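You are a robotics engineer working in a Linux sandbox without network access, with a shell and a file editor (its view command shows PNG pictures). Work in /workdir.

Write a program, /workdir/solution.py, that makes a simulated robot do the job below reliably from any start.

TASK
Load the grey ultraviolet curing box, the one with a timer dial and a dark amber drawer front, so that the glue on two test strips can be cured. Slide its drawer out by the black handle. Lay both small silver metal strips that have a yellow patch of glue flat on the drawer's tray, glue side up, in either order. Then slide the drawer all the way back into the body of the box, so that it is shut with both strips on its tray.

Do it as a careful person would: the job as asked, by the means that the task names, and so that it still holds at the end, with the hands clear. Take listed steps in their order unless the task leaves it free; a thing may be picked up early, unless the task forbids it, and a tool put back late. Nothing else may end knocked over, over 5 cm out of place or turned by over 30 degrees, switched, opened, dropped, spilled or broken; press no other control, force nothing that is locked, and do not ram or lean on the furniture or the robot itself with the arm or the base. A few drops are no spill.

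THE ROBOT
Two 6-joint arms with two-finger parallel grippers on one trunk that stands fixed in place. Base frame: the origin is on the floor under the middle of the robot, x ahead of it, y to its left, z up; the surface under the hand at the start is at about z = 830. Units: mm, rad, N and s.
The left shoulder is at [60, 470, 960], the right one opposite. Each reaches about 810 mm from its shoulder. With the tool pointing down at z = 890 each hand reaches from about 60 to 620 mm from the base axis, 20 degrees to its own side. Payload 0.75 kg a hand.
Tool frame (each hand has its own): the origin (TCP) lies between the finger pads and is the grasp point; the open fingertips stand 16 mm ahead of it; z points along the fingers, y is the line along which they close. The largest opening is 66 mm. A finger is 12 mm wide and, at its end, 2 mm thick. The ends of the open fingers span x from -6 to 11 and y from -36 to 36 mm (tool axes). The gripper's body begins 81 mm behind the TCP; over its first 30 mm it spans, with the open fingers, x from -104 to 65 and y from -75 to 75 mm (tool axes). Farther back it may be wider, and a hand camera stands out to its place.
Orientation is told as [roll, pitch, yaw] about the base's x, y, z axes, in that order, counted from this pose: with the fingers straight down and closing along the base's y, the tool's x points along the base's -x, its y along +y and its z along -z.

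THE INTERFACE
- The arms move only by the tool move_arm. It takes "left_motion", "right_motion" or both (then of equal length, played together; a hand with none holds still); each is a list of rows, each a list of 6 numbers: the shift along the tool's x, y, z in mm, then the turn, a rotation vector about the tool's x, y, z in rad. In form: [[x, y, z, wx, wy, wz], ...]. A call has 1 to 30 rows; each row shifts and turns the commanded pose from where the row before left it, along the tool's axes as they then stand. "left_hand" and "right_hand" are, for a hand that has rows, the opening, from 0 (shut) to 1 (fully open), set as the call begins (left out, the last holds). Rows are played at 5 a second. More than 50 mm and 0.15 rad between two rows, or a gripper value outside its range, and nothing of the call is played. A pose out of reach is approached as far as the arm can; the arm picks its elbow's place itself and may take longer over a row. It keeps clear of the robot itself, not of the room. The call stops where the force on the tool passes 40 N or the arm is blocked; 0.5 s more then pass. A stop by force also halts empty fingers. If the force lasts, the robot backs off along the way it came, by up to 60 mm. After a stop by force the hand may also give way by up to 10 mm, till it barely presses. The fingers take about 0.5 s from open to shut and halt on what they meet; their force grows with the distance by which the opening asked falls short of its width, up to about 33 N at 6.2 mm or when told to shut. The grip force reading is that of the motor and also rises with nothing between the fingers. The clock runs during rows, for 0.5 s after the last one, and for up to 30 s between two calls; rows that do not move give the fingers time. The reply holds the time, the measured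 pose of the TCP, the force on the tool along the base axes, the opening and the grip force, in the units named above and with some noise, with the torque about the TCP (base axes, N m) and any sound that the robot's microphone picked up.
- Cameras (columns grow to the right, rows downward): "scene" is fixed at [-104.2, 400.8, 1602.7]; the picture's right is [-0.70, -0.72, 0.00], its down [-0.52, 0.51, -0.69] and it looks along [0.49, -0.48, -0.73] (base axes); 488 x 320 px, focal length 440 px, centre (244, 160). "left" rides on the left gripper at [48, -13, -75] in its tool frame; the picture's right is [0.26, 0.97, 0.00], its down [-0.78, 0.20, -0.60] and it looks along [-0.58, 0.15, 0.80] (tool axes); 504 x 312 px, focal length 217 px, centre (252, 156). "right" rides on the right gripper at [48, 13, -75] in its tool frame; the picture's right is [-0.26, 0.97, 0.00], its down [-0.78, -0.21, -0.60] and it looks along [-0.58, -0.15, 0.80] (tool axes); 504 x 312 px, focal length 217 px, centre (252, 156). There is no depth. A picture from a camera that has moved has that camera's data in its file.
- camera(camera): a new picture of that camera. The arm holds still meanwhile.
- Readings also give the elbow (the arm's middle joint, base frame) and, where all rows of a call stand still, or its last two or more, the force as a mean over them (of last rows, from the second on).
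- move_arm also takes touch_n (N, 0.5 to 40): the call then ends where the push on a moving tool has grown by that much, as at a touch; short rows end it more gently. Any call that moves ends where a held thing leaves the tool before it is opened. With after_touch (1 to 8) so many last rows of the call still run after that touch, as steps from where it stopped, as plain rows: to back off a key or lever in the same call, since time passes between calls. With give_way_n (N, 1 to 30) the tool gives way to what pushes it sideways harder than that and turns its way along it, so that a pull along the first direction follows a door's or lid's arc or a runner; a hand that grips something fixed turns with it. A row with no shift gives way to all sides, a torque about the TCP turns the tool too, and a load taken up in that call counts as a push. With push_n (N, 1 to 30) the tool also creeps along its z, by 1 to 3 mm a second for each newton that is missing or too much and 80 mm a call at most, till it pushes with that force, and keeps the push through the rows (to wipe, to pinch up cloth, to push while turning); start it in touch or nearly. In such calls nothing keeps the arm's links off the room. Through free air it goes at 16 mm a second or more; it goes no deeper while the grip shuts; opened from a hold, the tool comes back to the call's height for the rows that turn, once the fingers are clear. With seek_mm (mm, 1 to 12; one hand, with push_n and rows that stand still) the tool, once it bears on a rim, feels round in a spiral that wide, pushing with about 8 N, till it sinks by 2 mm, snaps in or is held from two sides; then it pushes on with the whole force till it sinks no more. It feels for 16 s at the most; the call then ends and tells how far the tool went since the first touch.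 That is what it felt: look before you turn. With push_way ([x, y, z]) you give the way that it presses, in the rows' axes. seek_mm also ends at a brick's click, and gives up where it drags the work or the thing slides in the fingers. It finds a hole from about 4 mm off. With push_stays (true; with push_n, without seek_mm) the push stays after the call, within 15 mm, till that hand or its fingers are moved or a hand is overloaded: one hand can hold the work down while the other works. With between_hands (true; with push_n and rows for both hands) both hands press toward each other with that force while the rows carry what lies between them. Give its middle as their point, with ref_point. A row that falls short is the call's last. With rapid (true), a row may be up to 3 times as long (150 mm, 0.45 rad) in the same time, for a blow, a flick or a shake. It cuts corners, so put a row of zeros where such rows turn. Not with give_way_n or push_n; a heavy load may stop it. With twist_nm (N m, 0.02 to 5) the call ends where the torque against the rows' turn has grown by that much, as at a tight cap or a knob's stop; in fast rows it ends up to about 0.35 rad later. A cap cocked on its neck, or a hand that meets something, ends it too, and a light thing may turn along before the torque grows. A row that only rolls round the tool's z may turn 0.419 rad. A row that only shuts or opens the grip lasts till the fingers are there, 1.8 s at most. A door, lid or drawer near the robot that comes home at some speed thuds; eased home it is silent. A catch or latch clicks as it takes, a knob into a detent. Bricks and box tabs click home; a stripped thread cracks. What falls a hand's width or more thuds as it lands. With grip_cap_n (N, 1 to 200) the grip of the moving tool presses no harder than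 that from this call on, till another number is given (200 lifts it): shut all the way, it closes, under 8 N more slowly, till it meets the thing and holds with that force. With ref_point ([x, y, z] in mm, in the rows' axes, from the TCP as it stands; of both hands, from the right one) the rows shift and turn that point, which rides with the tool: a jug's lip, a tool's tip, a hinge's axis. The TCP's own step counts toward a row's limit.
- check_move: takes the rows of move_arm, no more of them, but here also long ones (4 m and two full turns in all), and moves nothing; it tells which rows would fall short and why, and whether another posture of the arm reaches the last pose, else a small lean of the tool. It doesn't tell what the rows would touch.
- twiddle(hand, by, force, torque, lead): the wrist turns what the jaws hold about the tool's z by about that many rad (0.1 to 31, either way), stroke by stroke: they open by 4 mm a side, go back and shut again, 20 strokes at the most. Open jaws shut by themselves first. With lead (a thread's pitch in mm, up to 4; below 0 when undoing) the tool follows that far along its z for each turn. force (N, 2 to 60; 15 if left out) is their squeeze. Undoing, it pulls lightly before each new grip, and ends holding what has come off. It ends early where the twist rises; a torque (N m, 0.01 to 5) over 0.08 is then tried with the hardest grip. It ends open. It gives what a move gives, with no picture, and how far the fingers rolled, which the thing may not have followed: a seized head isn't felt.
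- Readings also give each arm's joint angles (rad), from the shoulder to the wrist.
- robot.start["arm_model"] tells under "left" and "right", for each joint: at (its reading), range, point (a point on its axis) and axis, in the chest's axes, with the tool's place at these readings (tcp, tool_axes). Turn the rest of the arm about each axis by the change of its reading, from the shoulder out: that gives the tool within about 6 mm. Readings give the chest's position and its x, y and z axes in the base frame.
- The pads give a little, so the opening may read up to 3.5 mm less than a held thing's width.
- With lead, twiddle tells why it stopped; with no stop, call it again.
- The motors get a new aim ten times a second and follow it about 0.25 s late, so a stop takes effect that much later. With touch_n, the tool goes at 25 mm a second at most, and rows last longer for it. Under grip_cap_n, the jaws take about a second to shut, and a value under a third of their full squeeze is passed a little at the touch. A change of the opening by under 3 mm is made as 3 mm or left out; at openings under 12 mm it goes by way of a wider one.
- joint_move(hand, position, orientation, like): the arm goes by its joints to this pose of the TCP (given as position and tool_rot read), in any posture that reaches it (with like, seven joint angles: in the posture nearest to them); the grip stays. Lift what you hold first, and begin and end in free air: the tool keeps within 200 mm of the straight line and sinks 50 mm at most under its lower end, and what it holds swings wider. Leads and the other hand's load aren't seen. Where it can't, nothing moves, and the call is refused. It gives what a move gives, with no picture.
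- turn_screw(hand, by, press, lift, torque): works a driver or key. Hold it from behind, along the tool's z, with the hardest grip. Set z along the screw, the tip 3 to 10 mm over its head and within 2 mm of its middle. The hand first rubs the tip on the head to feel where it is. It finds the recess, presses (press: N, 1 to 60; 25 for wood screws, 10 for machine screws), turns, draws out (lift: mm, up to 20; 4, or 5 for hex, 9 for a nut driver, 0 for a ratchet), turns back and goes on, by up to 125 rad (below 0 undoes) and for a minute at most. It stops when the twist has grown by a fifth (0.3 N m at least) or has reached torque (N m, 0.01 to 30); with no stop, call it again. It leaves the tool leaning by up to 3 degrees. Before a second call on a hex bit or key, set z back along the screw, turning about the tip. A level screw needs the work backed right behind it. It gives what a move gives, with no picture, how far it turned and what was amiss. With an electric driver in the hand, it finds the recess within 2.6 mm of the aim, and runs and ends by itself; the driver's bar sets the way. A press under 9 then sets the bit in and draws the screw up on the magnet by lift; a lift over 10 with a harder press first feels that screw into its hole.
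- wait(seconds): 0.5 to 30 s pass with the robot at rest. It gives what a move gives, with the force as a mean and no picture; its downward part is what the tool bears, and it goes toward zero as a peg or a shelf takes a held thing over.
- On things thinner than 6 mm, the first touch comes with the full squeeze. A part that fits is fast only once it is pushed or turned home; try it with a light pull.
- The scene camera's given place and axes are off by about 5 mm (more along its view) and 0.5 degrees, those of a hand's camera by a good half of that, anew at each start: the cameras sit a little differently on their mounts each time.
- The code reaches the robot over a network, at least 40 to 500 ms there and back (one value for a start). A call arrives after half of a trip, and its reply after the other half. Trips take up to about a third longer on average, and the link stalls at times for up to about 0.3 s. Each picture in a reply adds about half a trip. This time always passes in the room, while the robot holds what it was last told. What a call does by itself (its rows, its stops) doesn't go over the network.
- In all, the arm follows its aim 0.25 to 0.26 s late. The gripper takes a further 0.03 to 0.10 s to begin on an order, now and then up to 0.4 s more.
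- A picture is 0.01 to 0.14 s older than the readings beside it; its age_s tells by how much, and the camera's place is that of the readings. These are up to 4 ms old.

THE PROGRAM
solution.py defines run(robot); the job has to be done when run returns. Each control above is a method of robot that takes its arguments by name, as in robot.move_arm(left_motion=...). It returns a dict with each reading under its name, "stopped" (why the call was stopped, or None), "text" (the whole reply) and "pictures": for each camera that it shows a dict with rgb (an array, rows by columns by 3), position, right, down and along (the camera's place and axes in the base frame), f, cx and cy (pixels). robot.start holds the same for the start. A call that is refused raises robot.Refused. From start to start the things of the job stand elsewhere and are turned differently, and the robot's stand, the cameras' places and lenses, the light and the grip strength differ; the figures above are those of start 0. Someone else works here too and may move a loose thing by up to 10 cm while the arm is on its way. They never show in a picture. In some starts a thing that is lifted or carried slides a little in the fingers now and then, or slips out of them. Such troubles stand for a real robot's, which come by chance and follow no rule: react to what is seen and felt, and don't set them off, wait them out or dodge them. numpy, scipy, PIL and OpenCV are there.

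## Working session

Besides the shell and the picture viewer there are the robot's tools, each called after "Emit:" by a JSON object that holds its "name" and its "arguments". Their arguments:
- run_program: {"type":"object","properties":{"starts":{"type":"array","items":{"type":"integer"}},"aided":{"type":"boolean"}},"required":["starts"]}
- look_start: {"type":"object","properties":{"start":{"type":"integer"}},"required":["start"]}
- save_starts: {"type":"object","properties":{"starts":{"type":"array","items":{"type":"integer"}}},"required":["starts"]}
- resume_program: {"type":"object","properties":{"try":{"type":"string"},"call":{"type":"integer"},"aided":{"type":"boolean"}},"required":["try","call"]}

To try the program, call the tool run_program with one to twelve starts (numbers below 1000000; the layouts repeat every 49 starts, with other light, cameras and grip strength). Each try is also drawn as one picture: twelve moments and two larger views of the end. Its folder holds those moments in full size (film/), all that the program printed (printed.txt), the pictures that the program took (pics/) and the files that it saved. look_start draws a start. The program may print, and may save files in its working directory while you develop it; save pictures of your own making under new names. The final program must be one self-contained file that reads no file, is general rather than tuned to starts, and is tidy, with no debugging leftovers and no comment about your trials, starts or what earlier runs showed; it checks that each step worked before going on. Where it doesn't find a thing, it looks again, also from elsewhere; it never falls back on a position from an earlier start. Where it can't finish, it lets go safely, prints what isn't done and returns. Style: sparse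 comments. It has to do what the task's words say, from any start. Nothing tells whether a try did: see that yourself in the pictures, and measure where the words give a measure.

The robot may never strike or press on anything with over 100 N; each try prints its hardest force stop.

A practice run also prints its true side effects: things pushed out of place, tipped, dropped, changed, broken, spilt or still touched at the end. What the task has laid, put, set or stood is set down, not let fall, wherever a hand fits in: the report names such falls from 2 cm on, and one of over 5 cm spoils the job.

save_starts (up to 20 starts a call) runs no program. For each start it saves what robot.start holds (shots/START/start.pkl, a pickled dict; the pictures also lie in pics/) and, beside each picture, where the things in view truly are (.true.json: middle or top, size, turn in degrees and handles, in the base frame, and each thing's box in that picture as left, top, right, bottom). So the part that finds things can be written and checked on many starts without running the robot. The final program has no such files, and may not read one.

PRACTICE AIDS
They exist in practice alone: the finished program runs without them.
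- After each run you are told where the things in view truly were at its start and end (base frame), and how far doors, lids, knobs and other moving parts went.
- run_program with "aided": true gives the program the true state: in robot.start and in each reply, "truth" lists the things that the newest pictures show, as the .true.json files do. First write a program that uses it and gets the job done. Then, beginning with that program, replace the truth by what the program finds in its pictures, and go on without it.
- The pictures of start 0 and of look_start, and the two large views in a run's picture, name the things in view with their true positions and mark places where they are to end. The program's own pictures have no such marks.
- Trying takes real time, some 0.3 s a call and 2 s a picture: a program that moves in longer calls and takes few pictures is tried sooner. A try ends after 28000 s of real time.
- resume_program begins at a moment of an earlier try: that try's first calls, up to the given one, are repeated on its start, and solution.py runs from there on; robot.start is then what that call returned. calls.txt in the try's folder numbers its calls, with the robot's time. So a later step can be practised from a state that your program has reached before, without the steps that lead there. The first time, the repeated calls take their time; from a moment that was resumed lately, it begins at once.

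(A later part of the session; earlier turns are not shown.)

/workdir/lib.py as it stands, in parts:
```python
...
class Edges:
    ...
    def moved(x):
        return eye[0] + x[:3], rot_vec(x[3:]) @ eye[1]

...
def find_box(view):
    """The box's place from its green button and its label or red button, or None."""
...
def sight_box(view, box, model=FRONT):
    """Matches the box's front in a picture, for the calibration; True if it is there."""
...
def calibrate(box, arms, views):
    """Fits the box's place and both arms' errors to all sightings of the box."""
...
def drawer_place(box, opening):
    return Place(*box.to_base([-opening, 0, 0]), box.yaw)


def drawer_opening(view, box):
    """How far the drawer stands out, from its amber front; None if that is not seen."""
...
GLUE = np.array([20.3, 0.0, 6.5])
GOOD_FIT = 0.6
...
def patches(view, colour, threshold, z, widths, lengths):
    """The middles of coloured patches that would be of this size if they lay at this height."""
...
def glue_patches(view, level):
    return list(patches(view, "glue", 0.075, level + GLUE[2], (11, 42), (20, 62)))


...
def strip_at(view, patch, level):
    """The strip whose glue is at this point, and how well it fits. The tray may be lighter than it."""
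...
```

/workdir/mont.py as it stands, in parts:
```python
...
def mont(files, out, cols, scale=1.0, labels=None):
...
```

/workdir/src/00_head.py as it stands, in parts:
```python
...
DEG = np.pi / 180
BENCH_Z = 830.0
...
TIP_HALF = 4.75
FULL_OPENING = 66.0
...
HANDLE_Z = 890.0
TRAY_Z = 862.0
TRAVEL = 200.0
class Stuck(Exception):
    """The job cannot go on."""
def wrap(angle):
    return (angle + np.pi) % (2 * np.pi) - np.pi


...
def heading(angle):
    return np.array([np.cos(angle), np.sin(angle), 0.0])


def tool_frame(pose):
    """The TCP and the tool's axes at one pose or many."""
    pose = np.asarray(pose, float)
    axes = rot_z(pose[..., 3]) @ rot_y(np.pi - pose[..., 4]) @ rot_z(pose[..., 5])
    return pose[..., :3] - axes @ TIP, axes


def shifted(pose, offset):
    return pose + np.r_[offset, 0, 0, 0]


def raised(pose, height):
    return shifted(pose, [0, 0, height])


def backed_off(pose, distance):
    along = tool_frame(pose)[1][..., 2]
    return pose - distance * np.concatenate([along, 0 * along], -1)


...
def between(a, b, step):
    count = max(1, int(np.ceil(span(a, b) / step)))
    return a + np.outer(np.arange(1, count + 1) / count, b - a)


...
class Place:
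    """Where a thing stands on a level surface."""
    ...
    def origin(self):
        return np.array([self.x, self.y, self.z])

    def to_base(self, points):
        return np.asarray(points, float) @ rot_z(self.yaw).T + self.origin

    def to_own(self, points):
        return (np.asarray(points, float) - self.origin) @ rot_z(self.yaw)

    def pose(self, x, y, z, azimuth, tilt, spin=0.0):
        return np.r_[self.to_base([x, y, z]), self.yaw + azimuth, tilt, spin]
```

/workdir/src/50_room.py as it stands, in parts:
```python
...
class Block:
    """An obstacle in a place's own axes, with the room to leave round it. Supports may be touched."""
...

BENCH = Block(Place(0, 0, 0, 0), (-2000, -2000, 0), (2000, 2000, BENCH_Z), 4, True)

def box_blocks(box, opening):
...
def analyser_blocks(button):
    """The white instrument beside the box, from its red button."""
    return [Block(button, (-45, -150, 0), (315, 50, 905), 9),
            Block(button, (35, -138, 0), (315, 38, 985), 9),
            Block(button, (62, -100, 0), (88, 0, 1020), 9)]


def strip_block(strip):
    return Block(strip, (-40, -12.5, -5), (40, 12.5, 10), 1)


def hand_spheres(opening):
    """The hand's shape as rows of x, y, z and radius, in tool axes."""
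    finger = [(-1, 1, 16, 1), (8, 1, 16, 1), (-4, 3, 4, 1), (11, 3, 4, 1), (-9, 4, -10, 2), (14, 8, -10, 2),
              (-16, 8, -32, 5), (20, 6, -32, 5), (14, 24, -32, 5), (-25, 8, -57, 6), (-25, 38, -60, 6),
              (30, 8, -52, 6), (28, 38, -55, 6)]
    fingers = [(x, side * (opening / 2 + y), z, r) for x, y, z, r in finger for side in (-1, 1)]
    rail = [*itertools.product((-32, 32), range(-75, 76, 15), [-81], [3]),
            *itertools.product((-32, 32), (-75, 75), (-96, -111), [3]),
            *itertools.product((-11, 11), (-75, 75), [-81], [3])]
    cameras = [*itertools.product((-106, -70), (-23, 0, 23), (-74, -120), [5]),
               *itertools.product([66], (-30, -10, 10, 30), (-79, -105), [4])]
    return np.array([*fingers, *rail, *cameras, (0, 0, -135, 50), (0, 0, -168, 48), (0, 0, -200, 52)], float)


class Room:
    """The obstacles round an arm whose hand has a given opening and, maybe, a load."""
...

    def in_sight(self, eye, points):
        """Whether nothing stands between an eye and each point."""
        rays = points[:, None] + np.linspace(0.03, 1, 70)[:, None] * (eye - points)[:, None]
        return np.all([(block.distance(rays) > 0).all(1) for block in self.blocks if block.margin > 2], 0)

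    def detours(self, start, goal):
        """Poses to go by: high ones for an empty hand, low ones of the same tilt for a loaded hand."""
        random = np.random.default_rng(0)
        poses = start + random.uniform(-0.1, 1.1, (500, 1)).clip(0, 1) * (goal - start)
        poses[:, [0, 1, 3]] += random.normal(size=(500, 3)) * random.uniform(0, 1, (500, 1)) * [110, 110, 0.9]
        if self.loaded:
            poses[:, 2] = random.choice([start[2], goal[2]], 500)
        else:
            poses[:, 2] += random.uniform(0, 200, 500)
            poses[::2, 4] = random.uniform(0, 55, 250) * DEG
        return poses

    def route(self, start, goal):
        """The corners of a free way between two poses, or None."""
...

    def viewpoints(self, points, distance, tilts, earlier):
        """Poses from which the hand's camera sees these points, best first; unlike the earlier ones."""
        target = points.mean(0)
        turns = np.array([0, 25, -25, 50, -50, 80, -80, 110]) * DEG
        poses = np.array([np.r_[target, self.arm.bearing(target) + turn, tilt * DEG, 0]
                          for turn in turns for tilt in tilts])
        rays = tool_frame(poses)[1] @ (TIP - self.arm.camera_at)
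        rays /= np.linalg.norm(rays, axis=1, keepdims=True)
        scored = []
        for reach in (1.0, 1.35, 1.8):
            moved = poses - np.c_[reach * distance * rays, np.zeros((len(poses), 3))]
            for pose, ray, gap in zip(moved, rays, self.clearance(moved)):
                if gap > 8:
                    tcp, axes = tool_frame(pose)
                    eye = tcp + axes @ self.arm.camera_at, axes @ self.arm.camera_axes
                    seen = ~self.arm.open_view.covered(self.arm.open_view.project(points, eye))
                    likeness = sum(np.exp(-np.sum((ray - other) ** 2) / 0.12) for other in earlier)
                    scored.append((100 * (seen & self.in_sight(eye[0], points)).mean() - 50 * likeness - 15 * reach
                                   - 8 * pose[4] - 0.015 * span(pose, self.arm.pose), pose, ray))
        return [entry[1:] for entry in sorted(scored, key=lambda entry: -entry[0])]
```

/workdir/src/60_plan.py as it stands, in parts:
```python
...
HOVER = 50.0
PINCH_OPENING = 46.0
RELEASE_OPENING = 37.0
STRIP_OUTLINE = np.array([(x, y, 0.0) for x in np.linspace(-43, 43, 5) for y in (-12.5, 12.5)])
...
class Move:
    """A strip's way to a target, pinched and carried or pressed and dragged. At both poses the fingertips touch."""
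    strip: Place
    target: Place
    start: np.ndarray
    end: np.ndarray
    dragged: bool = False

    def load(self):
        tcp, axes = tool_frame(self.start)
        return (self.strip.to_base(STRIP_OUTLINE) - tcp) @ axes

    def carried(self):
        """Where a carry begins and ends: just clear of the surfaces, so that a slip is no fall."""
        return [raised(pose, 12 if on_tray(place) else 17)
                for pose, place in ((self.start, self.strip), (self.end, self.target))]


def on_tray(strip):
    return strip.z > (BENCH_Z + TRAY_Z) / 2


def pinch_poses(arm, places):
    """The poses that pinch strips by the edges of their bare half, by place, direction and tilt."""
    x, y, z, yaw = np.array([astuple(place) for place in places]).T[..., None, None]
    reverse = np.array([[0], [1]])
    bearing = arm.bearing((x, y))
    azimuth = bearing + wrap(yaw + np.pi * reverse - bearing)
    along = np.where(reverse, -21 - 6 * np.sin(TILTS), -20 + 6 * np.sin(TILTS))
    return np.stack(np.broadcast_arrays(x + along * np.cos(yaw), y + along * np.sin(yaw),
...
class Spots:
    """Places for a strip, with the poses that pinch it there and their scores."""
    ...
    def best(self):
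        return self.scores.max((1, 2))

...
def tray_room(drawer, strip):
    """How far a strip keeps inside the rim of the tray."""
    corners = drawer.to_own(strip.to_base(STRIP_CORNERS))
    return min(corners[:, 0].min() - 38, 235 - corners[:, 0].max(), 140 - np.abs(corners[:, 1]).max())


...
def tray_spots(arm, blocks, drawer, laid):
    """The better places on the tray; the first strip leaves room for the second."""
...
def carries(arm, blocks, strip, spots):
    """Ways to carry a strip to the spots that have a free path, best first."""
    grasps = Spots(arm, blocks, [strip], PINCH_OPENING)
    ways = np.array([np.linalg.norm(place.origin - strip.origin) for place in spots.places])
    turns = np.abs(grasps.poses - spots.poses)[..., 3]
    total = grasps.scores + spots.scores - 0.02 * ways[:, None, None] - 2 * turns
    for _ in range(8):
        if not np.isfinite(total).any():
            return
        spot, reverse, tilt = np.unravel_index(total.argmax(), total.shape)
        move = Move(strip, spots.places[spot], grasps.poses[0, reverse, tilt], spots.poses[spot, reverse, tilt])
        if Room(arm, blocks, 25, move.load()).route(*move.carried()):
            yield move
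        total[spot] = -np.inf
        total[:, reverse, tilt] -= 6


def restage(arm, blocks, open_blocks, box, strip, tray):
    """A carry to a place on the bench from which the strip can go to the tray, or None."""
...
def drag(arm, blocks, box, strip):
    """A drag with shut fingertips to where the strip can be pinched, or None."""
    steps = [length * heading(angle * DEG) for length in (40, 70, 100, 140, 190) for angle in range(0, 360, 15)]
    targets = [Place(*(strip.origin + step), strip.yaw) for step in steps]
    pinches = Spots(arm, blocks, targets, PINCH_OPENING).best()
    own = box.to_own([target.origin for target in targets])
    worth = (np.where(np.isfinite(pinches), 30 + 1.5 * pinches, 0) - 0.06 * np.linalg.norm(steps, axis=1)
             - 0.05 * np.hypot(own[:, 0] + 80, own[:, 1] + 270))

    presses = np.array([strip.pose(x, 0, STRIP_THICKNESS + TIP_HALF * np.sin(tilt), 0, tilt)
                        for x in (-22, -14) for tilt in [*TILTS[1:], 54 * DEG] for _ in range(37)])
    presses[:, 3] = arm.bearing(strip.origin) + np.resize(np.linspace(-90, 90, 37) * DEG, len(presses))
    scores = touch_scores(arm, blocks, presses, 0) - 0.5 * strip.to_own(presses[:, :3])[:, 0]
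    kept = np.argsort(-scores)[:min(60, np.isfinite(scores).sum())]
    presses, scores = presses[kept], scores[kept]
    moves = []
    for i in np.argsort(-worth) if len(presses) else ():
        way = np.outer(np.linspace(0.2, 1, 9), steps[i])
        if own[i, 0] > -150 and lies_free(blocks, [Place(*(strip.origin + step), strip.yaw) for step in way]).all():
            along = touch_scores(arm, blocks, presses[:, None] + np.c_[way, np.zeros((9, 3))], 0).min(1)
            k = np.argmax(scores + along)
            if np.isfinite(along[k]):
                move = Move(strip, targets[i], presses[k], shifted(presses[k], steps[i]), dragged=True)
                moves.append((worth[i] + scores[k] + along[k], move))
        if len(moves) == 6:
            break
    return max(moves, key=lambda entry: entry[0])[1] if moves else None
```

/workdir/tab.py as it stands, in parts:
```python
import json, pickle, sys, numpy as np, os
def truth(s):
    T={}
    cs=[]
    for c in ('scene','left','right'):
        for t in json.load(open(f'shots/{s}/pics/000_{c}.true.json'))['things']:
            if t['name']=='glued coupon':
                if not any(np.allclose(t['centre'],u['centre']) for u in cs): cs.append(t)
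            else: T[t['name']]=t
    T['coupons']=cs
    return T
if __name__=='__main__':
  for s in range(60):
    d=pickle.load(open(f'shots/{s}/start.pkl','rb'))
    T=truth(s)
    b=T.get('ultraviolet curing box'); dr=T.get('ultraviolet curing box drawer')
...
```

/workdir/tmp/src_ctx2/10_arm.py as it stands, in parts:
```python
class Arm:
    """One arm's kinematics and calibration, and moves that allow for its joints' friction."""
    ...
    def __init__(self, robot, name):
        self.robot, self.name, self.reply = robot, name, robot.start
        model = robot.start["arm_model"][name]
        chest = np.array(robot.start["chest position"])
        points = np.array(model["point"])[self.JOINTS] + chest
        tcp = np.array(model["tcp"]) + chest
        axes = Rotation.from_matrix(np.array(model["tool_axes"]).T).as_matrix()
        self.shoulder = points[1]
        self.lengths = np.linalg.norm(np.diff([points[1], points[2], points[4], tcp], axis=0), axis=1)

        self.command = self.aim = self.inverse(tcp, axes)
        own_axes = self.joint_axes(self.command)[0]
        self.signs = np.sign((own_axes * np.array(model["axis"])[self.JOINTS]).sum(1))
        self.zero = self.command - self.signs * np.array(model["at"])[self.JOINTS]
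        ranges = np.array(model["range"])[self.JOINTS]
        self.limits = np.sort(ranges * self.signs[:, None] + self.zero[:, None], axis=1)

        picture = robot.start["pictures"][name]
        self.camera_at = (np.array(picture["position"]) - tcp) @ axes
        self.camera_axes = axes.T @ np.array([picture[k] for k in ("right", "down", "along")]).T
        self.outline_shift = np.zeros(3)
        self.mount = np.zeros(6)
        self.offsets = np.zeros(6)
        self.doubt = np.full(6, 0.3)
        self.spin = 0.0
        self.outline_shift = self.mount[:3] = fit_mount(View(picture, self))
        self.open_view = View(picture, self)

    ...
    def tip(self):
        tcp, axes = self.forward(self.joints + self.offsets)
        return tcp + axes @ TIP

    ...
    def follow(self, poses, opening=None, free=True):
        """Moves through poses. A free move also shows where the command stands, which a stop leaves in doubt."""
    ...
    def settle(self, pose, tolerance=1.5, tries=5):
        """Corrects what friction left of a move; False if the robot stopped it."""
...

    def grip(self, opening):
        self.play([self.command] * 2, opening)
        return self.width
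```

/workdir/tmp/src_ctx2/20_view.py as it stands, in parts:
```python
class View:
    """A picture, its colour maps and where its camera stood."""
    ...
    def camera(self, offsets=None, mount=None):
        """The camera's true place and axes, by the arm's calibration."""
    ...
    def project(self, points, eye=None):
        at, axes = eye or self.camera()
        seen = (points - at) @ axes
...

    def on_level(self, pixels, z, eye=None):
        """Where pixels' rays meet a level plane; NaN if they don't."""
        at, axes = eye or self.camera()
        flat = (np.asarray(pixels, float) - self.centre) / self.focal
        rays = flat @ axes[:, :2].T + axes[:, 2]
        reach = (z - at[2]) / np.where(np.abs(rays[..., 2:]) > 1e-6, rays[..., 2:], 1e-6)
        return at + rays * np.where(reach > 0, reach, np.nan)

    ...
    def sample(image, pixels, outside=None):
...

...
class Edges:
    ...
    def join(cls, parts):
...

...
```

```bash
cd /workdir && python - <<'EOF'
s=open('src/10_arm.py').read()
s=s.replace('''    def grip(self, opening):
''','''    def touch_down(self, pose):
        """Lowers the fingertips till they bear lightly on what is under them, and gives the pose aimed at last."""
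        above, aim = raised(pose, 16), raised(pose, 8)
        if not (self.follow(between(self.pose, above, 10)) and self.settle(above)
                and self.follow(between(above, aim, 3), free=False)):
            return self.pose
        height, least_lag = self.tip[2], self.tip[2] - aim[2]
        while aim[2] > pose[2] - 18:
            aim = raised(aim, -2)
            if not self.follow([aim], free=False):
                return self.pose
            lag = self.tip[2] - aim[2]
            if height - self.tip[2] < 1 and lag > least_lag + 2.5:
                break
            height, least_lag = self.tip[2], min(least_lag, lag)
        return aim

    def grip(self, opening):
''')
open('src/10_arm.py','w').write(s)

s=open('src/50_room.py').read()
old=s[s.index('    def in_sight(self'):s.index('    def detours(')]
s=s.replace(old,'')
s=s.replace('''def hand_spheres(''','''def in_sight(blocks, eye, points):
    """Whether nothing stands between an eye and each point."""
    rays = points[:, None] + np.linspace(0.02, 1, 70)[:, None] * (eye - points)[:, None]
    return np.all([(block.distance(rays) > 0).all(1) for block in blocks if block.high[2] > 20], 0)


def hand_spheres(''')
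s=s.replace("self.in_sight(eye[0], points)","in_sight(self.blocks, eye[0], points)")
open('src/50_room.py','w').write(s)
EOF
cat > src/65_scene.py <<'EOF'


@dataclass
class Scene:
    """What the pictures have shown so far."""
    box: Place = None
    opening: float = 0.0
    buttons: tuple = ()
    surveyed: bool = False
    strips: tuple = ()
    hints: tuple = ()

    @property
    def drawer(self):
        return drawer_place(self.box, self.opening)

    def slid(self, opening):
        """The scene with the drawer, and what lies on it, at another opening."""
        shift = (self.opening - opening) * heading(self.box.yaw)
        return replace(self, opening=opening,
                       strips=tuple(strip.moved(shift) if on_tray(strip) else strip for strip in self.strips))

    def fixtures(self):
        """The obstacles but for the strips. Room that has not been looked at counts as taken."""
        if not self.box:
            return [BENCH, replace(BENCH, low=(440, -2000, 0), high=(2000, 2000, 1060), support=False)]
        blocks = [BENCH, *box_blocks(self.box, self.opening)]
        if self.buttons:
            return blocks + analyser_blocks(Place(*np.median(self.buttons, 0)[:2], 0, self.box.yaw))
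        return blocks if self.surveyed else blocks + [Block(self.box, (-50, -900, 0), (400, -330, 1020))]

    def blocks(self, without=None):
        return self.fixtures() + [strip_block(strip) for strip in self.strips if strip is not without]

    def stowed(self, strip):
        return on_tray(strip) and tray_room(drawer_place(self.box, self.opening), strip) > 2

    def forget(self, strip):
        self.strips = tuple(other for other in self.strips if other is not strip)

    def notice_analyser(self, view):
        eye = view.camera()
        ring = np.array([24 * heading(angle) for angle in np.arange(12) * np.pi / 6])
        for point in patches(view, "red", 0.25, ANALYSER_BUTTON_Z, (8, 35), (10, 45)):
            around = view.sample(view.rgb.min(2), view.project(point + ring, eye), outside=0)
            if (np.median(around) > 1.2 * np.median(view.rgb) and np.linalg.norm(point - eye[0]) < 520
                    and self.box.to_own(point)[1] < -250 and in_sight(box_blocks(self.box, 0), eye[0], point[None])):
                self.buttons += (point,)

    def notice_strips(self, view):
        """Gives the strips that a picture shows well; other patches of glue become hints."""
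        eye, seen = view.camera()[0], []
        for level in (BENCH_Z, TRAY_Z):
            for patch in glue_patches(view, level):
                x, y, _ = self.box.to_own(patch)
                low, high, side = (-215, 380, 560) if level == BENCH_Z else (40 - self.opening, 30, 140)
                if not (low < x < high and abs(y) < side and in_sight(self.fixtures(), eye, patch[None])):
                    continue
                distance = np.linalg.norm(eye - patch)
                close = view.arm and distance < 340 and eye[2] - level > 0.35 * distance
                strip, quality = strip_at(view, patch, level) if close else (None, 0)
                if quality >= GOOD_FIT:
                    seen.append(replace(strip, z=level))
                else:
                    self.hints += (patch,)
        for strip in seen[:2]:
            older = [other for other in self.strips if not any(other is new for new in seen)]
            nearest = min(older, key=strip.distance, default=None)
            if nearest and (len(self.strips) == 2 or strip.distance(nearest) < 30):
                self.forget(nearest)
            self.strips += (strip,)
        return seen[:2]

    def next_hint(self, checked):
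        """The patch nearest the handle that is neither a known strip's nor has been looked at."""
        known = checked + [strip.to_base(GLUE) for strip in self.strips]
        self.hints = tuple(hint for hint in self.hints if all(np.linalg.norm(hint - point) > 35 for point in known))
        return min(self.hints, key=lambda hint: np.linalg.norm(hint - self.box.origin), default=None)
EOF
cat > src/70_job.py <<'EOF'


def degrees(*poses):
    return np.array(poses) * [1, 1, 1, DEG, DEG, DEG]


PARKED = dict(zip(("left", "right"), degrees((300, 500, 1085, 0, 0, 0), (280, -300, 1085, 0, 0, 0))))
SEARCH_POSES = degrees((260, 150, 1080, -20, 60, 0), (230, 250, 1100, -35, 55, 0), (250, 60, 1100, -30, 50, 0),
                       (220, 330, 1120, 0, 60, 0), (260, -20, 1110, -55, 55, 0))
# From the shut handle: poses that see the box's front, and stretches of bench as x, y and half their sides.
FRONT_POSES = {"left": degrees((-130, 40, 1000, -20, 48, 0), (-120, 110, 960, -45, 40, 0), (-170, 0, 1020, -30, 35, 0)),
               "right": degrees((-200, -200, 1030, 20, 40, 0), (-130, -120, 950, 45, 40, 0),
                                (-150, -150, 950, 75, 25, 0), (-160, -60, 1000, 35, 35, 0),
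                                (-110, -170, 990, 60, 45, 0))}
AREAS = ((-90, -280, 90, 120), (130, -280, 150, 80), (-90, -60, 90, 120), (-130, -480, 70, 100), (-90, 150, 90, 120))
HANDLE_TILT = 62 * DEG
OPEN = TRAVEL - 1


def rectangle(half_x, half_y):
    return np.array([(x * half_x, y * half_y, 0.0) for x in (-1, 0, 1) for y in (-1, 0, 1)])


class Job:
    def __init__(self, robot):
        self.robot = robot
        self.left, self.right = self.arms = [Arm(robot, "left"), Arm(robot, "right")]
        self.scene = Scene()
        self.views = []
        self.out = list(self.arms)

    def do(self):
        self.locate_box()
        self.locate_analyser()
        for _ in range(24):
            if not self.locate_strips():
                self.uncover("a strip is not to be found")
            elif not all(map(self.scene.stowed, self.scene.strips)):
                self.advance()
            elif self.scene.opening < OPEN / 2 or self.confirm_strips():
                self.slide_drawer(0)
                return
        raise Stuck("the strips do not get onto the tray")

    # Moving and looking

    def go(self, arm, pose, opening=FULL_OPENING):
        """Brings an empty hand to a pose, with the other hand parked; False if there is no free way."""
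        other = self.arms[arm is self.left]
        if other in self.out:
            self.park(other)
        self.out = [arm]
        parked = Block(Place(*PARKED[other.name][:3], 0), (-110, -110, -20), (130, 110, 400))
        return self.travel(arm, pose, opening, self.scene.blocks() + [parked])

    def travel(self, arm, pose, opening, blocks):
        narrow = min(opening, arm.width)
        for _ in range(3):
            corners = Room(arm, blocks, narrow).route(arm.pose, pose)
            if corners is None:
                return False
            if all(arm.follow(between(arm.pose, corner, 40), narrow) for corner in corners):
                if opening > narrow + 3:
                    arm.grip(opening)
                return True
        raise Stuck(f"the {arm.name} arm is blocked")

    def park(self, arm):
        if not self.travel(arm, PARKED[arm.name], FULL_OPENING, self.scene.blocks()):
            raise Stuck(f"the {arm.name} arm finds no way out")
        self.out.remove(arm)

    def picture(self, arm):
        return View(self.robot.camera(camera=arm.name)["pictures"][arm.name], arm)

    def view_of(self, arm, points, distance, earlier):
        """A picture of these points from a side unlike the earlier ones, or None."""
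        room = Room(arm, self.scene.blocks(), FULL_OPENING)
        for pose, ray in room.viewpoints(points, distance, earlier)[:6]:
            if self.go(arm, pose):
                earlier.append(ray)
                return self.picture(arm)
        return None

    # Finding things

    def locate_box(self):
        """Finds the box and calibrates both arms against it."""
        scene = self.scene
        for pose in SEARCH_POSES:
            if self.go(self.left, pose):
                self.views.append(self.picture(self.left))
                scene.box = find_box(self.views[-1])
                if scene.box:
                    break
        else:
            raise Stuck("the curing box is not to be found")
        scene.box = calibrate(scene.box, self.arms, self.views)
        for arm, wanted in ((self.left, 1), (self.right, 3)):
            count = 0
            for pose in FRONT_POSES[arm.name]:
                if count < wanted and self.go(arm, scene.box.pose(*pose)):
                    self.views.append(self.picture(arm))
                    if sight_box(self.views[-1], scene.box):
                        scene.box = calibrate(scene.box, self.arms, self.views)
                        count += 1
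            if count < wanted - 1:
                raise Stuck(f"the {arm.name} camera does not make out the box")

    def locate_analyser(self):
        """Finds the instrument that hems in the bench to the right of the box."""
        scene, earlier = self.scene, []
        for pose in degrees((-170, -330, 1010, -10, 35, 0), (-190, -400, 1030, 10, 30, 0), (-170, -280, 1040, -35, 35, 0)):
            if len(scene.buttons) < 1 and self.go(self.right, scene.box.pose(*pose)):
                self.views.append(self.picture(self.right))
                scene.notice_analyser(self.views[-1])
        scene.surveyed = True
        for view in self.views:
            scene.notice_strips(view)

    def strip_near(self, view, point):
        """Notes what a picture shows and gives the strip in it that lies at this point, or None."""
        seen = self.scene.notice_strips(view) if view else []
        self.fresh += seen
        return min((strip for strip in seen if np.linalg.norm(strip.origin - point) < 45),
                   key=lambda strip: np.linalg.norm(strip.origin - point), default=None)

    def inspect(self, point, arms, earlier=()):
        """Looks closely at a spot, once with each of these arms, till a strip shows there."""
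        earlier = list(earlier)
        for arm in arms:
            strip = self.strip_near(self.view_of(arm, point + rectangle(40, 40) + [0, 0, 5], 120, earlier), point)
            if strip:
                return strip
        return None

    def locate_strips(self):
        """Follows the hints and searches the bench till both strips are known."""
        scene, checked = self.scene, []
        areas = [(scene.box.to_base(rectangle(*area[2:]) + [*area[:2], BENCH_Z + 5]), []) for area in AREAS]
        if scene.opening > OPEN / 2:
            areas.insert(0, (scene.drawer.to_base(rectangle(70, 100) + [135, 0, TRAY_Z + 5]), []))
        searches = iter(areas * 2)
        while len(scene.strips) < 2:
            hint = scene.next_hint(checked)
            if hint is not None:
                checked.append(hint)
                self.inspect(hint, [self.right] * 2)
                continue
            points, earlier = next(searches, (None, None))
            if points is None:
                return False
            if earlier:
                checked.clear()
            view = self.view_of(self.right, points, 200, earlier)
            if view:
                scene.notice_strips(view)
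        return True

    def confirm_strips(self):
        """Whether both strips have been seen on the tray since the last one was let go."""
        for i in range(2):
            strip = next((s for s in self.scene.strips if not any(s is seen for seen in self.fresh)), None)
            if strip and not self.inspect(strip.origin, [self.right, self.left, self.left, self.right]):
                self.scene.forget(strip)
        return len(self.scene.strips) == 2 and all(map(self.scene.stowed, self.scene.strips))

    # The strips

    fresh = []

    def uncover(self, trouble):
        """Shuts the drawer to get at the bench under it."""
        if self.scene.opening < OPEN / 2:
            raise Stuck(trouble)
        self.slide_drawer(0)

    def advance(self):
        """Does the next step toward both strips lying on the tray."""
        scene, arm = self.scene, self.right
        shut = scene.opening < OPEN / 2
        opened = scene.slid(OPEN) if shut else scene
        waiting = [strip for strip in opened.strips if not opened.stowed(strip)]
        if shut:
            waiting = [strip for strip in waiting if not on_tray(strip)
                       and Spots(arm, opened.blocks(strip), [strip], PINCH_OPENING).best()[0] < 3]
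            if not waiting:
                return self.slide_drawer(OPEN)
        tray = tray_spots(arm, opened.fixtures(), opened.drawer, list(filter(opened.stowed, opened.strips)))
        for move in self.moves(waiting, opened, tray):
            if move and self.go(arm, backed_off(move.start, HOVER), 0 if move.dragged else PINCH_OPENING):
                return self.shift(arm, move)
        return self.uncover("a strip is out of reach")

    def moves(self, waiting, opened, tray):
        """Moves that would help, best first; at last with less room to spare."""
        scene, arm = self.scene, self.right
        for slack in (0, 4, 7):
            def blocks(state, strip):
                return [block if block.support else replace(block, margin=block.margin - slack)
                        for block in state.blocks(strip)]

            for strip in waiting if scene is opened else ():
                yield from itertools.islice(carries(arm, blocks(scene, strip), strip, tray), 2)
            for strip in waiting:
                yield restage(arm, blocks(scene, strip), opened.blocks(strip), scene.box, strip, tray)
                yield drag(arm, blocks(scene, strip), scene.box, strip)

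    def shift(self, arm, move):
        """From above a strip: looks at it again, moves it if it still lies there, and sees where it ends."""
        scene = self.scene
        view = self.picture(arm)
        strip = self.strip_near(view, move.strip.origin)
        if not strip:
            hover = arm.pose
            strip = self.inspect(move.strip.origin, [arm] * 3, [view.ray_to(move.strip.origin)])
            if not strip:
                return scene.forget(move.strip)
            if move.suits(strip) and not self.go(arm, hover, 0 if move.dragged else PINCH_OPENING):
                return
        if not move.suits(strip):
            return
        scene.forget(strip)
        self.fresh = []
        pressed, expected = (self.drag if move.dragged else self.carry)(arm, move, move.start_for(strip))
        self.withdraw(arm, pressed)
        scene.hints = ()
        view = self.picture(arm)
        if not self.strip_near(view, expected):
            self.inspect(expected, [arm] * 2, [view.ray_to(expected)])

    def withdraw(self, arm, pressed):
        clear = np.r_[pressed[:2], arm.tip[2], pressed[3:]]
        arm.follow(np.vstack([between(pressed, raised(clear, 14), 6),
                              between(raised(clear, 14), backed_off(clear, HOVER), 14)]), free=False)
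        arm.grip(PINCH_OPENING)

    def drag(self, arm, move, start):
        pose = arm.touch_down(start)
        way = move.target.origin - move.strip.origin
        legs = int(np.linalg.norm(way) / 50) + 1
        for _ in range(legs):
            pressed = np.r_[pose[:2], arm.tip[2] - 9, pose[3:]]
            pose = shifted(pressed, way / legs)
            if not arm.follow(np.vstack([pressed, pressed, between(pressed, pose, 8)]), free=False):
                pose = arm.pose
                break
        return pose, move.strip.origin + np.r_[(arm.tip - start[:3])[:2], 0]

    def holds_strip(self, arm):
        return 19 < arm.width < 30

    def carry(self, arm, move, start):
        pressed = arm.touch_down(start)
        arm.grip(0)
        if not self.holds_strip(arm):
            arm.grip(PINCH_OPENING)
            return pressed, move.strip.origin
        bias = np.clip(arm.tip[2] - start[2], -4, 8)
        lifted = np.r_[start[:2], move.way[0][2] + bias, start[3:]]
        going = arm.follow(between(pressed, lifted, 5), free=False)
        for corner in move.way[1:]:
            going = going and self.holds_strip(arm) and arm.follow(between(arm.pose, raised(corner, bias), 14))
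        if going and self.holds_strip(arm):
            pressed = arm.touch_down(raised(move.end, max(bias - 4, 0)))
            arm.grip(RELEASE_OPENING)
            return pressed, move.target.origin
        return self.let_go(arm), np.r_[arm.tip[:2] + move.strip.origin[:2] - start[:2], self.level_under(arm)]

    def level_under(self, arm):
        x, y, _ = self.scene.drawer.to_own(arm.tip)
        return TRAY_Z if x > 37 and abs(y) < 140 else BENCH_Z

    def let_go(self, arm):
        """Sets down a strip that is still held, right where it is, and opens the fingers."""
        pose = arm.pose
        if self.holds_strip(arm):
            pose = arm.touch_down(np.r_[pose[:2], self.level_under(arm) + TIP_HALF * np.sin(pose[4]), pose[3:]])
        arm.grip(RELEASE_OPENING)
        return pose

    # The drawer

    def handle_pose(self):
        return backed_off(self.scene.drawer.pose(0, 0, HANDLE_Z, 0, HANDLE_TILT, np.pi / 2), -11)

    def see_drawer(self):
        opening = drawer_opening(self.picture(self.left), self.scene.box)
        if opening is not None:
            self.scene = self.scene.slid(np.clip(opening, 0, TRAVEL))
        return opening

    def slide_drawer(self, goal):
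        """Slides the drawer by its handle till a picture shows it at this opening."""
        arm = self.left
        for _ in range(4):
            if not self.go(arm, backed_off(self.handle_pose(), 70), 40):
                break
            self.see_drawer()
            self.pull(arm, goal)
            opening = self.see_drawer()
            if abs(self.scene.opening - goal) < (8 if goal else 3):
                return
        raise Stuck("the drawer does not slide " + ("out" if goal else "shut"))

    def pull(self, arm, goal):
        grasp = self.handle_pose()
        arm.follow(between(arm.pose, grasp, 12))
        arm.settle(grasp)
        end = grasp
        if 4 < arm.grip(0) < 13:
            inward, first = heading(self.scene.box.yaw), arm.tip
            end = shifted(grasp, (self.scene.opening - goal) * inward)
            beyond = shifted(end, (-3 if goal else 8) * inward)
            near = between(end, grasp, 20)[0]
            if arm.follow(np.vstack([between(grasp, near, 12), between(near, beyond, 4)]), free=False):
                arm.follow([end, end], free=False)
            if 4 < arm.width < 13:
                self.scene = self.scene.slid(self.scene.opening - (arm.tip - first) @ inward)
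        arm.grip(40)
        arm.follow(between(arm.pose, backed_off(arm.pose, 70), 12))

    def finish(self):
        for arm in list(self.out):
            self.park(arm)


def run(robot):
    job = Job(robot)
    try:
        job.do()
        print("Done: the drawer is shut with both strips on its tray.")
    except (Stuck, robot.Refused) as trouble:
        print("Not done:", trouble)
    job.finish()
EOF
python - <<'EOF'
s=open('/workdir/src/00_head.py').read()
s=s.replace('''    def pose(self, x, y, z,''','''    def moved(self, shift):
        return Place(*(self.origin + shift), self.yaw)

    def distance(self, other):
        return np.linalg.norm(self.origin - other.origin)

    def pose(self, x, y, z,''')
open('/workdir/src/00_head.py','w').write(s)
s=open('/workdir/src/20_view.py').read()
s=s.replace('''    def on_level(self''','''    def ray_to(self, point):
        ray = point - self.camera()[0]
        return ray / np.linalg.norm(ray)

    def on_level(self''')
open('/workdir/src/20_view.py','w').write(s)
s=open('/workdir/src/50_room.py').read()
s=s.replace("def viewpoints(self, points, distance, tilts, earlier):","def viewpoints(self, points, distance, earlier):").replace("for turn in turns for tilt in tilts])","for turn in turns for tilt in (0, 15, 30, 45)])")
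s=s.replace("BENCH = Block(","ANALYSER_BUTTON_Z = 906.0\nBENCH = Block(")
open('/workdir/src/50_room.py','w').write(s)
s=open('/workdir/src/60_plan.py').read()
a=s.index('    dragged: bool = False'); b=s.index('def on_tray')
s=s[:a]+'''    dragged: bool = False
    way: list = None

    def find_way(self, arm, blocks):
        """Plans the carry, just clear of the surfaces so that a slip is no fall."""
        tcp, axes = tool_frame(self.start)
        room = Room(arm, blocks, 25, (self.strip.to_base(STRIP_OUTLINE) - tcp) @ axes)
        first, last = (raised(pose, 12 if on_tray(place) else 17)
                       for pose, place in ((self.start, self.strip), (self.end, self.target)))
        corners = room.route(first, last)
        self.way = corners and [first, *corners]
        return self.way

    def suits(self, strip):
        return self.strip.distance(strip) < 12 and abs(wrap(strip.yaw - self.strip.yaw)) < 8 * DEG

    def start_for(self, strip):
        """The start for a newer sighting of the strip."""
        turn = 0 if self.dragged else wrap(strip.yaw - self.strip.yaw)
        return np.r_[strip.to_base(self.strip.to_own(self.start[:3])), self.start[3:] + [turn, 0, 0]]


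'''+s[b:]
s=s.replace("if Room(arm, blocks, 25, move.load()).route(*move.carried()):","if move.find_way(arm, blocks):")
s=s.replace("[Place(*(strip.origin + step), strip.yaw) for step in steps]","[strip.moved(step) for step in steps]").replace("[Place(*(strip.origin + step), strip.yaw) for step in way]","[strip.moved(step) for step in way]")
s=s.replace("np.array([np.linalg.norm(place.origin - strip.origin) for place in spots.places])","np.array([strip.distance(place) for place in spots.places])")
open('/workdir/src/60_plan.py','w').write(s)
EOF
cat > exp/dev.py <<'EOF'


# ---- dev only
import pickle, time, json
np.set_printoptions(precision=1, suppress=True, linewidth=190)
LOG = []
def log(*a):
    LOG.append(' '.join(str(x) for x in a))
def fmt(p):
    return None if p is None else '(%.0f %.0f %.0f %.0f)' % (p.x, p.y, p.z, np.degrees(wrap(p.yaw)))
def fp(p):
    return '[' + ' '.join('%.0f' % v for v in np.r_[p[:3], np.degrees(p[3:])]) + ']'
class Rec:
    def __init__(s, robot):
        s._r = robot; s.start = robot.start; s.Refused = robot.Refused; s.n = 0; s.views = []; s.truth = robot.start.get('truth'); s.stops = []; s.pics = 0
    def __getattr__(s, name):
        f = getattr(s._r, name)
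        def g(**k):
            o = f(**k); s.n += 1; s.last = o; s.pics += name == 'camera'
            if o.get('truth') and name == 'camera': s.truth = o['truth']
            if o.get('stopped'): log('  STOP', s.n, o['stopped']); s.stops.append(o['stopped'][:50])
            for key in o:
                if 'sound' in key and o[key]: log('  SOUND', s.n, o[key])
            return o
        return g
def spy(cls, name, before=None, after=None):
    f = getattr(cls, name)
    def g(*a, **k):
        if before: before(*a, **k)
        o = f(*a, **k)
        if after: after(o, *a, **k)
        return o
    setattr(cls, name, g)
final_run = run
def run(robot):
    r = Rec(robot); J = []; S = []; t0 = time.process_time()
    def tr():
        return [(t['centre'], t['yaw']) for t in r.truth or [] if t['name'] == 'glued coupon']
    spy(Job, 'do', before=J.append)
    def pic(v, job, arm):
        r.views.append(dict(n=r.n, arm=arm.name, pic=r.last['pictures'][arm.name], reply={k: x for k, x in arm.reply.items() if k != 'pictures'}, offsets=arm.offsets, mount=arm.mount, scene=replace(job.scene).__dict__ | dict(box=job.scene.box and astuple(job.scene.box), strips=[astuple(s) for s in job.scene.strips]), truth=r.truth))
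        v.n = r.n; log(' pic', r.n, arm.name, fp(arm.pose))
    spy(Job, 'picture', after=pic)
    spy(Job, 'go', after=lambda o, job, arm, pose, *a: o or log(' NOWAY', r.n, arm.name, fp(arm.pose), fp(pose)))
    spy(Job, 'locate_box', after=lambda o, job: log('box', fmt(job.scene.box), [bool(v.panel) for v in job.views], np.degrees(job.left.offsets), np.degrees(job.right.offsets)))
    spy(Job, 'locate_analyser', after=lambda o, job: log('analyser', [job.scene.box.to_own(b) for b in job.scene.buttons]))
    spy(Scene, 'notice_strips', after=lambda o, sc, v: log('  seen', getattr(v, 'n', 0), [fmt(s) for s in o], 'hints', len(sc.hints), tr() if getattr(v, 'n', 0) == r.n else ''))
    sa = strip_at
    def strip_at2(v, p, l):
        o = sa(v, p, l); log('   fit', fmt(o[0]), '%.2f' % o[1], 'd%.0f' % np.linalg.norm(v.camera()[0] - p)); return o
    globals()['strip_at'] = strip_at2
    def sh(job, arm, m):
        log('SHIFT', r.n, 'drag' if m.dragged else 'carry', fmt(m.strip), '->', fmt(m.target), fp(m.start), fp(m.end), len(m.way or []))
    spy(Job, 'shift', before=sh)
    spy(Job, 'drag', before=lambda *a: S.append('d'))
    spy(Job, 'carry', before=lambda job, arm, m, s: S.append('T' if on_tray(m.target) else 'r'))
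    spy(Job, 'let_go', before=lambda *a: (S.append('LETGO'), log(' LETGO', r.n)))
    spy(Job, 'inspect', before=lambda job, p, *a: (S.append('i'), log(' inspect', p)))
    spy(Job, 'pull', before=lambda job, arm, goal: S.append('O' if goal else 'S'), after=lambda o, job, arm, goal: log('PULL', r.n, goal, '%.1f' % job.scene.opening))
    spy(Job, 'see_drawer', after=lambda o, job: log(' drawer', o and round(o, 1), [t.get('now') for t in r.truth or [] if t['name'].endswith('box drawer')]))
    spy(Arm, 'touch_down', after=lambda o, arm, p: log('  touch', r.n, 'aim %.0f' % (o[2] - p[2]), arm.tip - p[:3], arm.reply[arm.name + '_contact_force']))
    spy(Arm, 'grip', after=lambda o, arm, w: log('  grip', r.n, arm.name, w, o))
    try:
        final_run(r)
    finally:
        open('log.txt', 'w').write('\n'.join(LOG) + '\n')
        pickle.dump(dict(views=r.views, start=r.start), open('data.pkl', 'wb'))
        print(' '.join(S), '| calls', r.n, 'pics', r.pics, 'cpu %.0f' % (time.process_time() - t0), r.stops)
EOF
./build.sh exp/dev.py; python -c "import solution"
```

```text
(no output)
```

Emit:
{"name": "run_program", "arguments": {"starts": [5], "aided": true}}

```text
start 5: the program ran to its end; ended at 107 s after 63 calls; force stops 2, the hardest at 40 N; side effects: none; picture: runs/014_start5/film.png
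truly, at the start (base frame, mm): ultraviolet curing box drawer middle [687.0, 100.0, 867.0], slid to 0.0 (shut 0.0, open 200.0); glued coupon middle [571.0, -138.0, 834.0], turned 58.0 degrees; glued coupon middle [432.0, -182.0, 835.0], turned 110.0 degrees; ultraviolet curing box timer dial middle [590.0, 0.0, 1002.0], turned to 0.0 degrees (shut 0.0, open 160.0); ultraviolet curing box start button middle [597.0, 150.0, 978.0], slid to -0.0 (shut 0.0, open 3.0); ultraviolet curing box power button middle [597.0, 215.0, 978.0], slid to -0.0 (shut 0.0, open 3.0); moisture analyser power button middle [565.0, -350.0, 903.0], slid to -0.0 (shut 0.0, open 3.0)
truly, at the end (base frame, mm): ultraviolet curing box drawer middle [487.0, 101.0, 867.0], slid to 199.8 (shut 0.0, open 200.0); glued coupon middle [571.0, -138.0, 834.0], turned 58.0 degrees; ultraviolet curing box tray top [490.0, 101.0, 862.0], turned -90.0 degrees; glued coupon middle [432.0, -182.0, 835.0], turned 110.0 degrees; moisture analyser power button middle [565.0, -350.0, 903.0], slid to -0.0 (shut 0.0, open 3.0); moisture analyser start button middle [565.0, -450.0, 903.0], slid to -0.0 (shut 0.0, open 3.0); sheet mould middle [577.0, 460.0, 841.0], turned -90.0 degrees; mould top plate middle [646.0, 460.0, 853.0], turned -90.0 degrees; compression button middle [450.0, -577.0, 836.0], turned -95.0 degrees; sheet mould middle [577.0, 660.0, 841.0], turned -90.0 degrees; mould top plate middle [646.0, 660.0, 853.0], turned -90.0 degrees; ultraviolet curing box timer dial middle [590.0, 1.0, 1002.0], turned to 0.0 degrees (shut 0.0, open 160.0); moisture analyser lid middle [698.0, -400.0, 964.0], turned to -0.0 degrees (shut 0.0, open 85.0); compression button middle [520.0, -577.0, 836.0],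 turned -90.0 degrees
truly, parts that move: ultraviolet curing box drawer slides from 0 (shut) to 200 (open) mm: 0 at the start, 0 to 200 on the way, 199.8 at the end; ultraviolet curing box timer dial turns from 0 (shut) to 160 (open) degrees: 0 at the start, 0 to 0 on the way, 0 at the end; ultraviolet curing box start button slides from 0 (shut) to 3 (open) mm: -0 at the start, -0 to -0 on the way, -0 at the end; ultraviolet curing box power button slides from 0 (shut) to 3 (open) mm: -0 at the start, -0 to -0 on the way, -0 at the end; moisture analyser power button slides from 0 (shut) to 3 (open) mm: -0 at the start, -0 to -0 on the way, -0 at the end; moisture analyser lid turns from 0 (shut) to 85 (open) degrees: -0 at the start, -0 to -0 on the way, -0 at the end; sixth compounding bench drawer slides from 0 (shut) to 360 (open) mm: 0 at the start, 0 to 0 on the way, 0 at the end; moisture analyser start button slides from 0 (shut) to 3 (open) mm: -0 at the start, -0 to -0 on the way, -0 at the end
Not done: the drawer does not slide out
i i O O O O | calls 63 pics 17 cpu 3 ['stopped in row 13 (left hand): the force on the to', 'stopped in row 12 (left hand): the force on the to']
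```

```bash
cd /workdir && cat runs/014_start5/log.txt | cut -c1-200; ls runs/014_start5 runs/014_start5/pics | head -60 | xargs
```

```text
 pic 3 left [257 150 1080 -20 60 0]
 pic 5 left [435 144 996 -18 48 0]
 pic 8 right [372 -102 1026 21 40 0]
 pic 10 right [430 -28 945 44 40 0]
 pic 12 right [410 -54 950 74 25 0]
box (562 94 0 -1) [True, True, True, True, True] [-0.5 -0.5 -0.2 -1.1 -2.  -1.4] [-0.5 -0.3 -0.3  0.6  1.6 -1.3]
 pic 14 right [388 -234 1010 -11 35 0]
  seen 3 [] hints 0 
  seen 5 [] hints 1 
  seen 8 [] hints 2 
   fit (584 -109 830 -99) 0.12 d266
  seen 10 [] hints 3 
   fit (597 -109 830 -136) 0.00 d262
  seen 12 [] hints 4 
  seen 14 [] hints 5 [([571.0, -138.0, 834.0], 58.0), ([432.0, -182.0, 835.0], 110.0)]
analyser [array([  -4.5, -446.4,  906. ])]
 inspect [ 578.4 -120.3  836.5]
 pic 16 right [500 -116 928 9 15 0]
   fit (569 -143 830 57) 1.00 d220
  seen 16 ['(569 -143 830 57)'] hints 5 [([571.0, -138.0, 834.0], 58.0), ([432.0, -182.0, 835.0], 110.0)]
 pic 18 right [254 -80 1100 -15 16 0]
  seen 18 [] hints 2 [([571.0, -138.0, 834.0], 58.0), ([432.0, -182.0, 835.0], 110.0)]
 inspect [ 419.8 -165.   836.5]
 pic 20 right [369 -140 946 -10 -0 0]
   fit (430 -184 831 109) 1.00 d224
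   fit (571 -141 829 56) 1.00 d320
  seen 20 ['(430 -184 830 109)', '(571 -141 830 56)'] hints 1 [([571.0, -138.0, 834.0], 58.0), ([432.0, -182.0, 835.0], 110.0)]
 pic 23 left [513 92 914 -1 62 90]
 drawer 1.5 [0.0]
  grip 25 left 0 9.7
  grip 28 left 40 39.6
PULL 29 199.0 201.6
 pic 30 left [312 96 922 -1 63 90]
 drawer 163.8 [199.3]
 pic 32 left [346 95 919 -1 62 90]
 drawer 120.7 [199.3]
  grip 36 left 0 6.4
  STOP 37 stopped in row 13 (left hand): the force on the tool passed its limit at 40 N (the readings are from after the stop); the commanded pose is now the measured one
  grip 38 left 40 40.3
PULL 39 199.0 189.4
 pic 40 left [320 100 914 0 62 90]
 drawer 157.4 [200.0]
 pic 42 left [353 94 919 -1 62 90]
 drawer 130.2 [200.0]
  grip 46 left 0 6.4
  STOP 47 stopped in row 12 (left hand): the force on the tool passed its limit at 40 N (the readings are from after the stop); the commanded pose is now the measured one
  grip 48 left 40 40.5
PULL 49 199.0 189.9
 pic 50 left [320 101 917 0 62 90]
 drawer 165.7 [200.0]
 pic 52 left [346 93 917 -1 62 90]
 drawer 198.6 [200.0]
  grip 56 left 0 9.5
  grip 59 left 40 40.5
PULL 60 199.0 199.0
 pic 61 left [314 93 924 -1 63 90]
 drawer 164.7 [199.8]
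  grip 63 left 66.0 66.0
runs/014_start5: calls.txt data.pkl film film.png log.txt pics printed.txt solution.py runs/014_start5/pics: 000_left.json 000_left.png 000_right.json 000_right.png 000_scene.json 000_scene.png 004_left.json 004_left.png 006_left.json 006_left.png 010_right.json 010_right.png 012_right.json 012_right.png 015_right.json 015_right.png 018_right.json 018_right.png 020_right.json 020_right.png 023_right.json 023_right.png 025_right.json 025_right.png 029_left.json 029_left.png 039_left.json 039_left.png 041_left.json 041_left.png 051_left.json 051_left.png 054_left.json 054_left.png 064_left.json 064_left.png 066_left.json 066_left.png 078_left.json 078_left.png
```

```bash
cd /workdir && cat > tmp/rl.py <<'EOF'
import sys,pickle,time,glob; sys.path.insert(0,'.')
from lib import *
from mont import mont
import tab
np.set_printoptions(precision=1,suppress=True,linewidth=190)
class F: pass
def load(run):
    d=pickle.load(open(glob.glob(f'runs/{run}*/data.pkl')[0] if '_' not in run else f'runs/{run}/data.pkl','rb')); r=F(); r.start=d['start']
    A={n:Arm(r,n) for n in ('left','right')}; V={}
    for e in d['views']:
        a=A[e['arm']]; a.reply=e['reply']; a.offsets=e['offsets']; a.mount=e['mount']; v=View(e['pic'],a); v.raw=e['pic']['rgb']; v.truth=e['truth']
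        sc=dict(e['scene']); sc['box']=sc['box'] and Place(*sc['box']); sc['strips']=tuple(Place(*s) for s in sc['strips']); v.scene=Scene(**sc); v.n=e['n']; v.name=e['arm']; V[e['n']]=v
    return A,V
def show(v,pts=(),eye=None,raw=False):
    im=(v.raw[...,::-1] if raw else np.clip(255*(v.rgb[...,::-1]/255.)**.7,0,255)).astype(np.uint8).copy()
    for P,c in pts:
        for u in v.project(np.asarray(P,float),eye):
            if np.abs(u).max()<2000: cv2.circle(im,tuple(np.round(u).astype(int).tolist()),1,c,-1)
    return im
if __name__=='__main__':
    A,V=load(sys.argv[1]); ns=[int(a) for a in sys.argv[2:]] or list(V)
    mont([show(V[n]) for n in ns],'tmp/m.png',2 if len(ns)<5 else 3 if len(ns)<10 else 4,1 if len(ns)<10 else .7,[f'{n} {V[n].name}' for n in ns])
EOF
cat mont.py; python tmp/rl.py 014_start5 5 23 30 14
```

```text
import sys, cv2, numpy as np
def mont(files, out, cols, scale=1.0, labels=None):
    ims=[]
    for i,f in enumerate(files):
        im=cv2.imread(f) if isinstance(f,str) else f
        im=cv2.resize(im,None,fx=scale,fy=scale,interpolation=cv2.INTER_CUBIC if scale>1 else cv2.INTER_AREA)
        cv2.putText(im,labels[i] if labels else (f[-28:] if isinstance(f,str) else str(i)),(3,14),0,0.45,(0,255,0),1)
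        ims.append(im)
    h=max(i.shape[0] for i in ims); w=max(i.shape[1] for i in ims)
    rows=(len(ims)+cols-1)//cols
    M=np.zeros((rows*h,cols*w,3),np.uint8)
    for i,im in enumerate(ims):
        M[(i//cols)*h:(i//cols)*h+im.shape[0],(i%cols)*w:(i%cols)*w+im.shape[1]]=im
    cv2.imwrite(out,M)
if __name__=='__main__':
    mont(sys.argv[4:],sys.argv[1],int(sys.argv[2]),float(sys.argv[3]))
```

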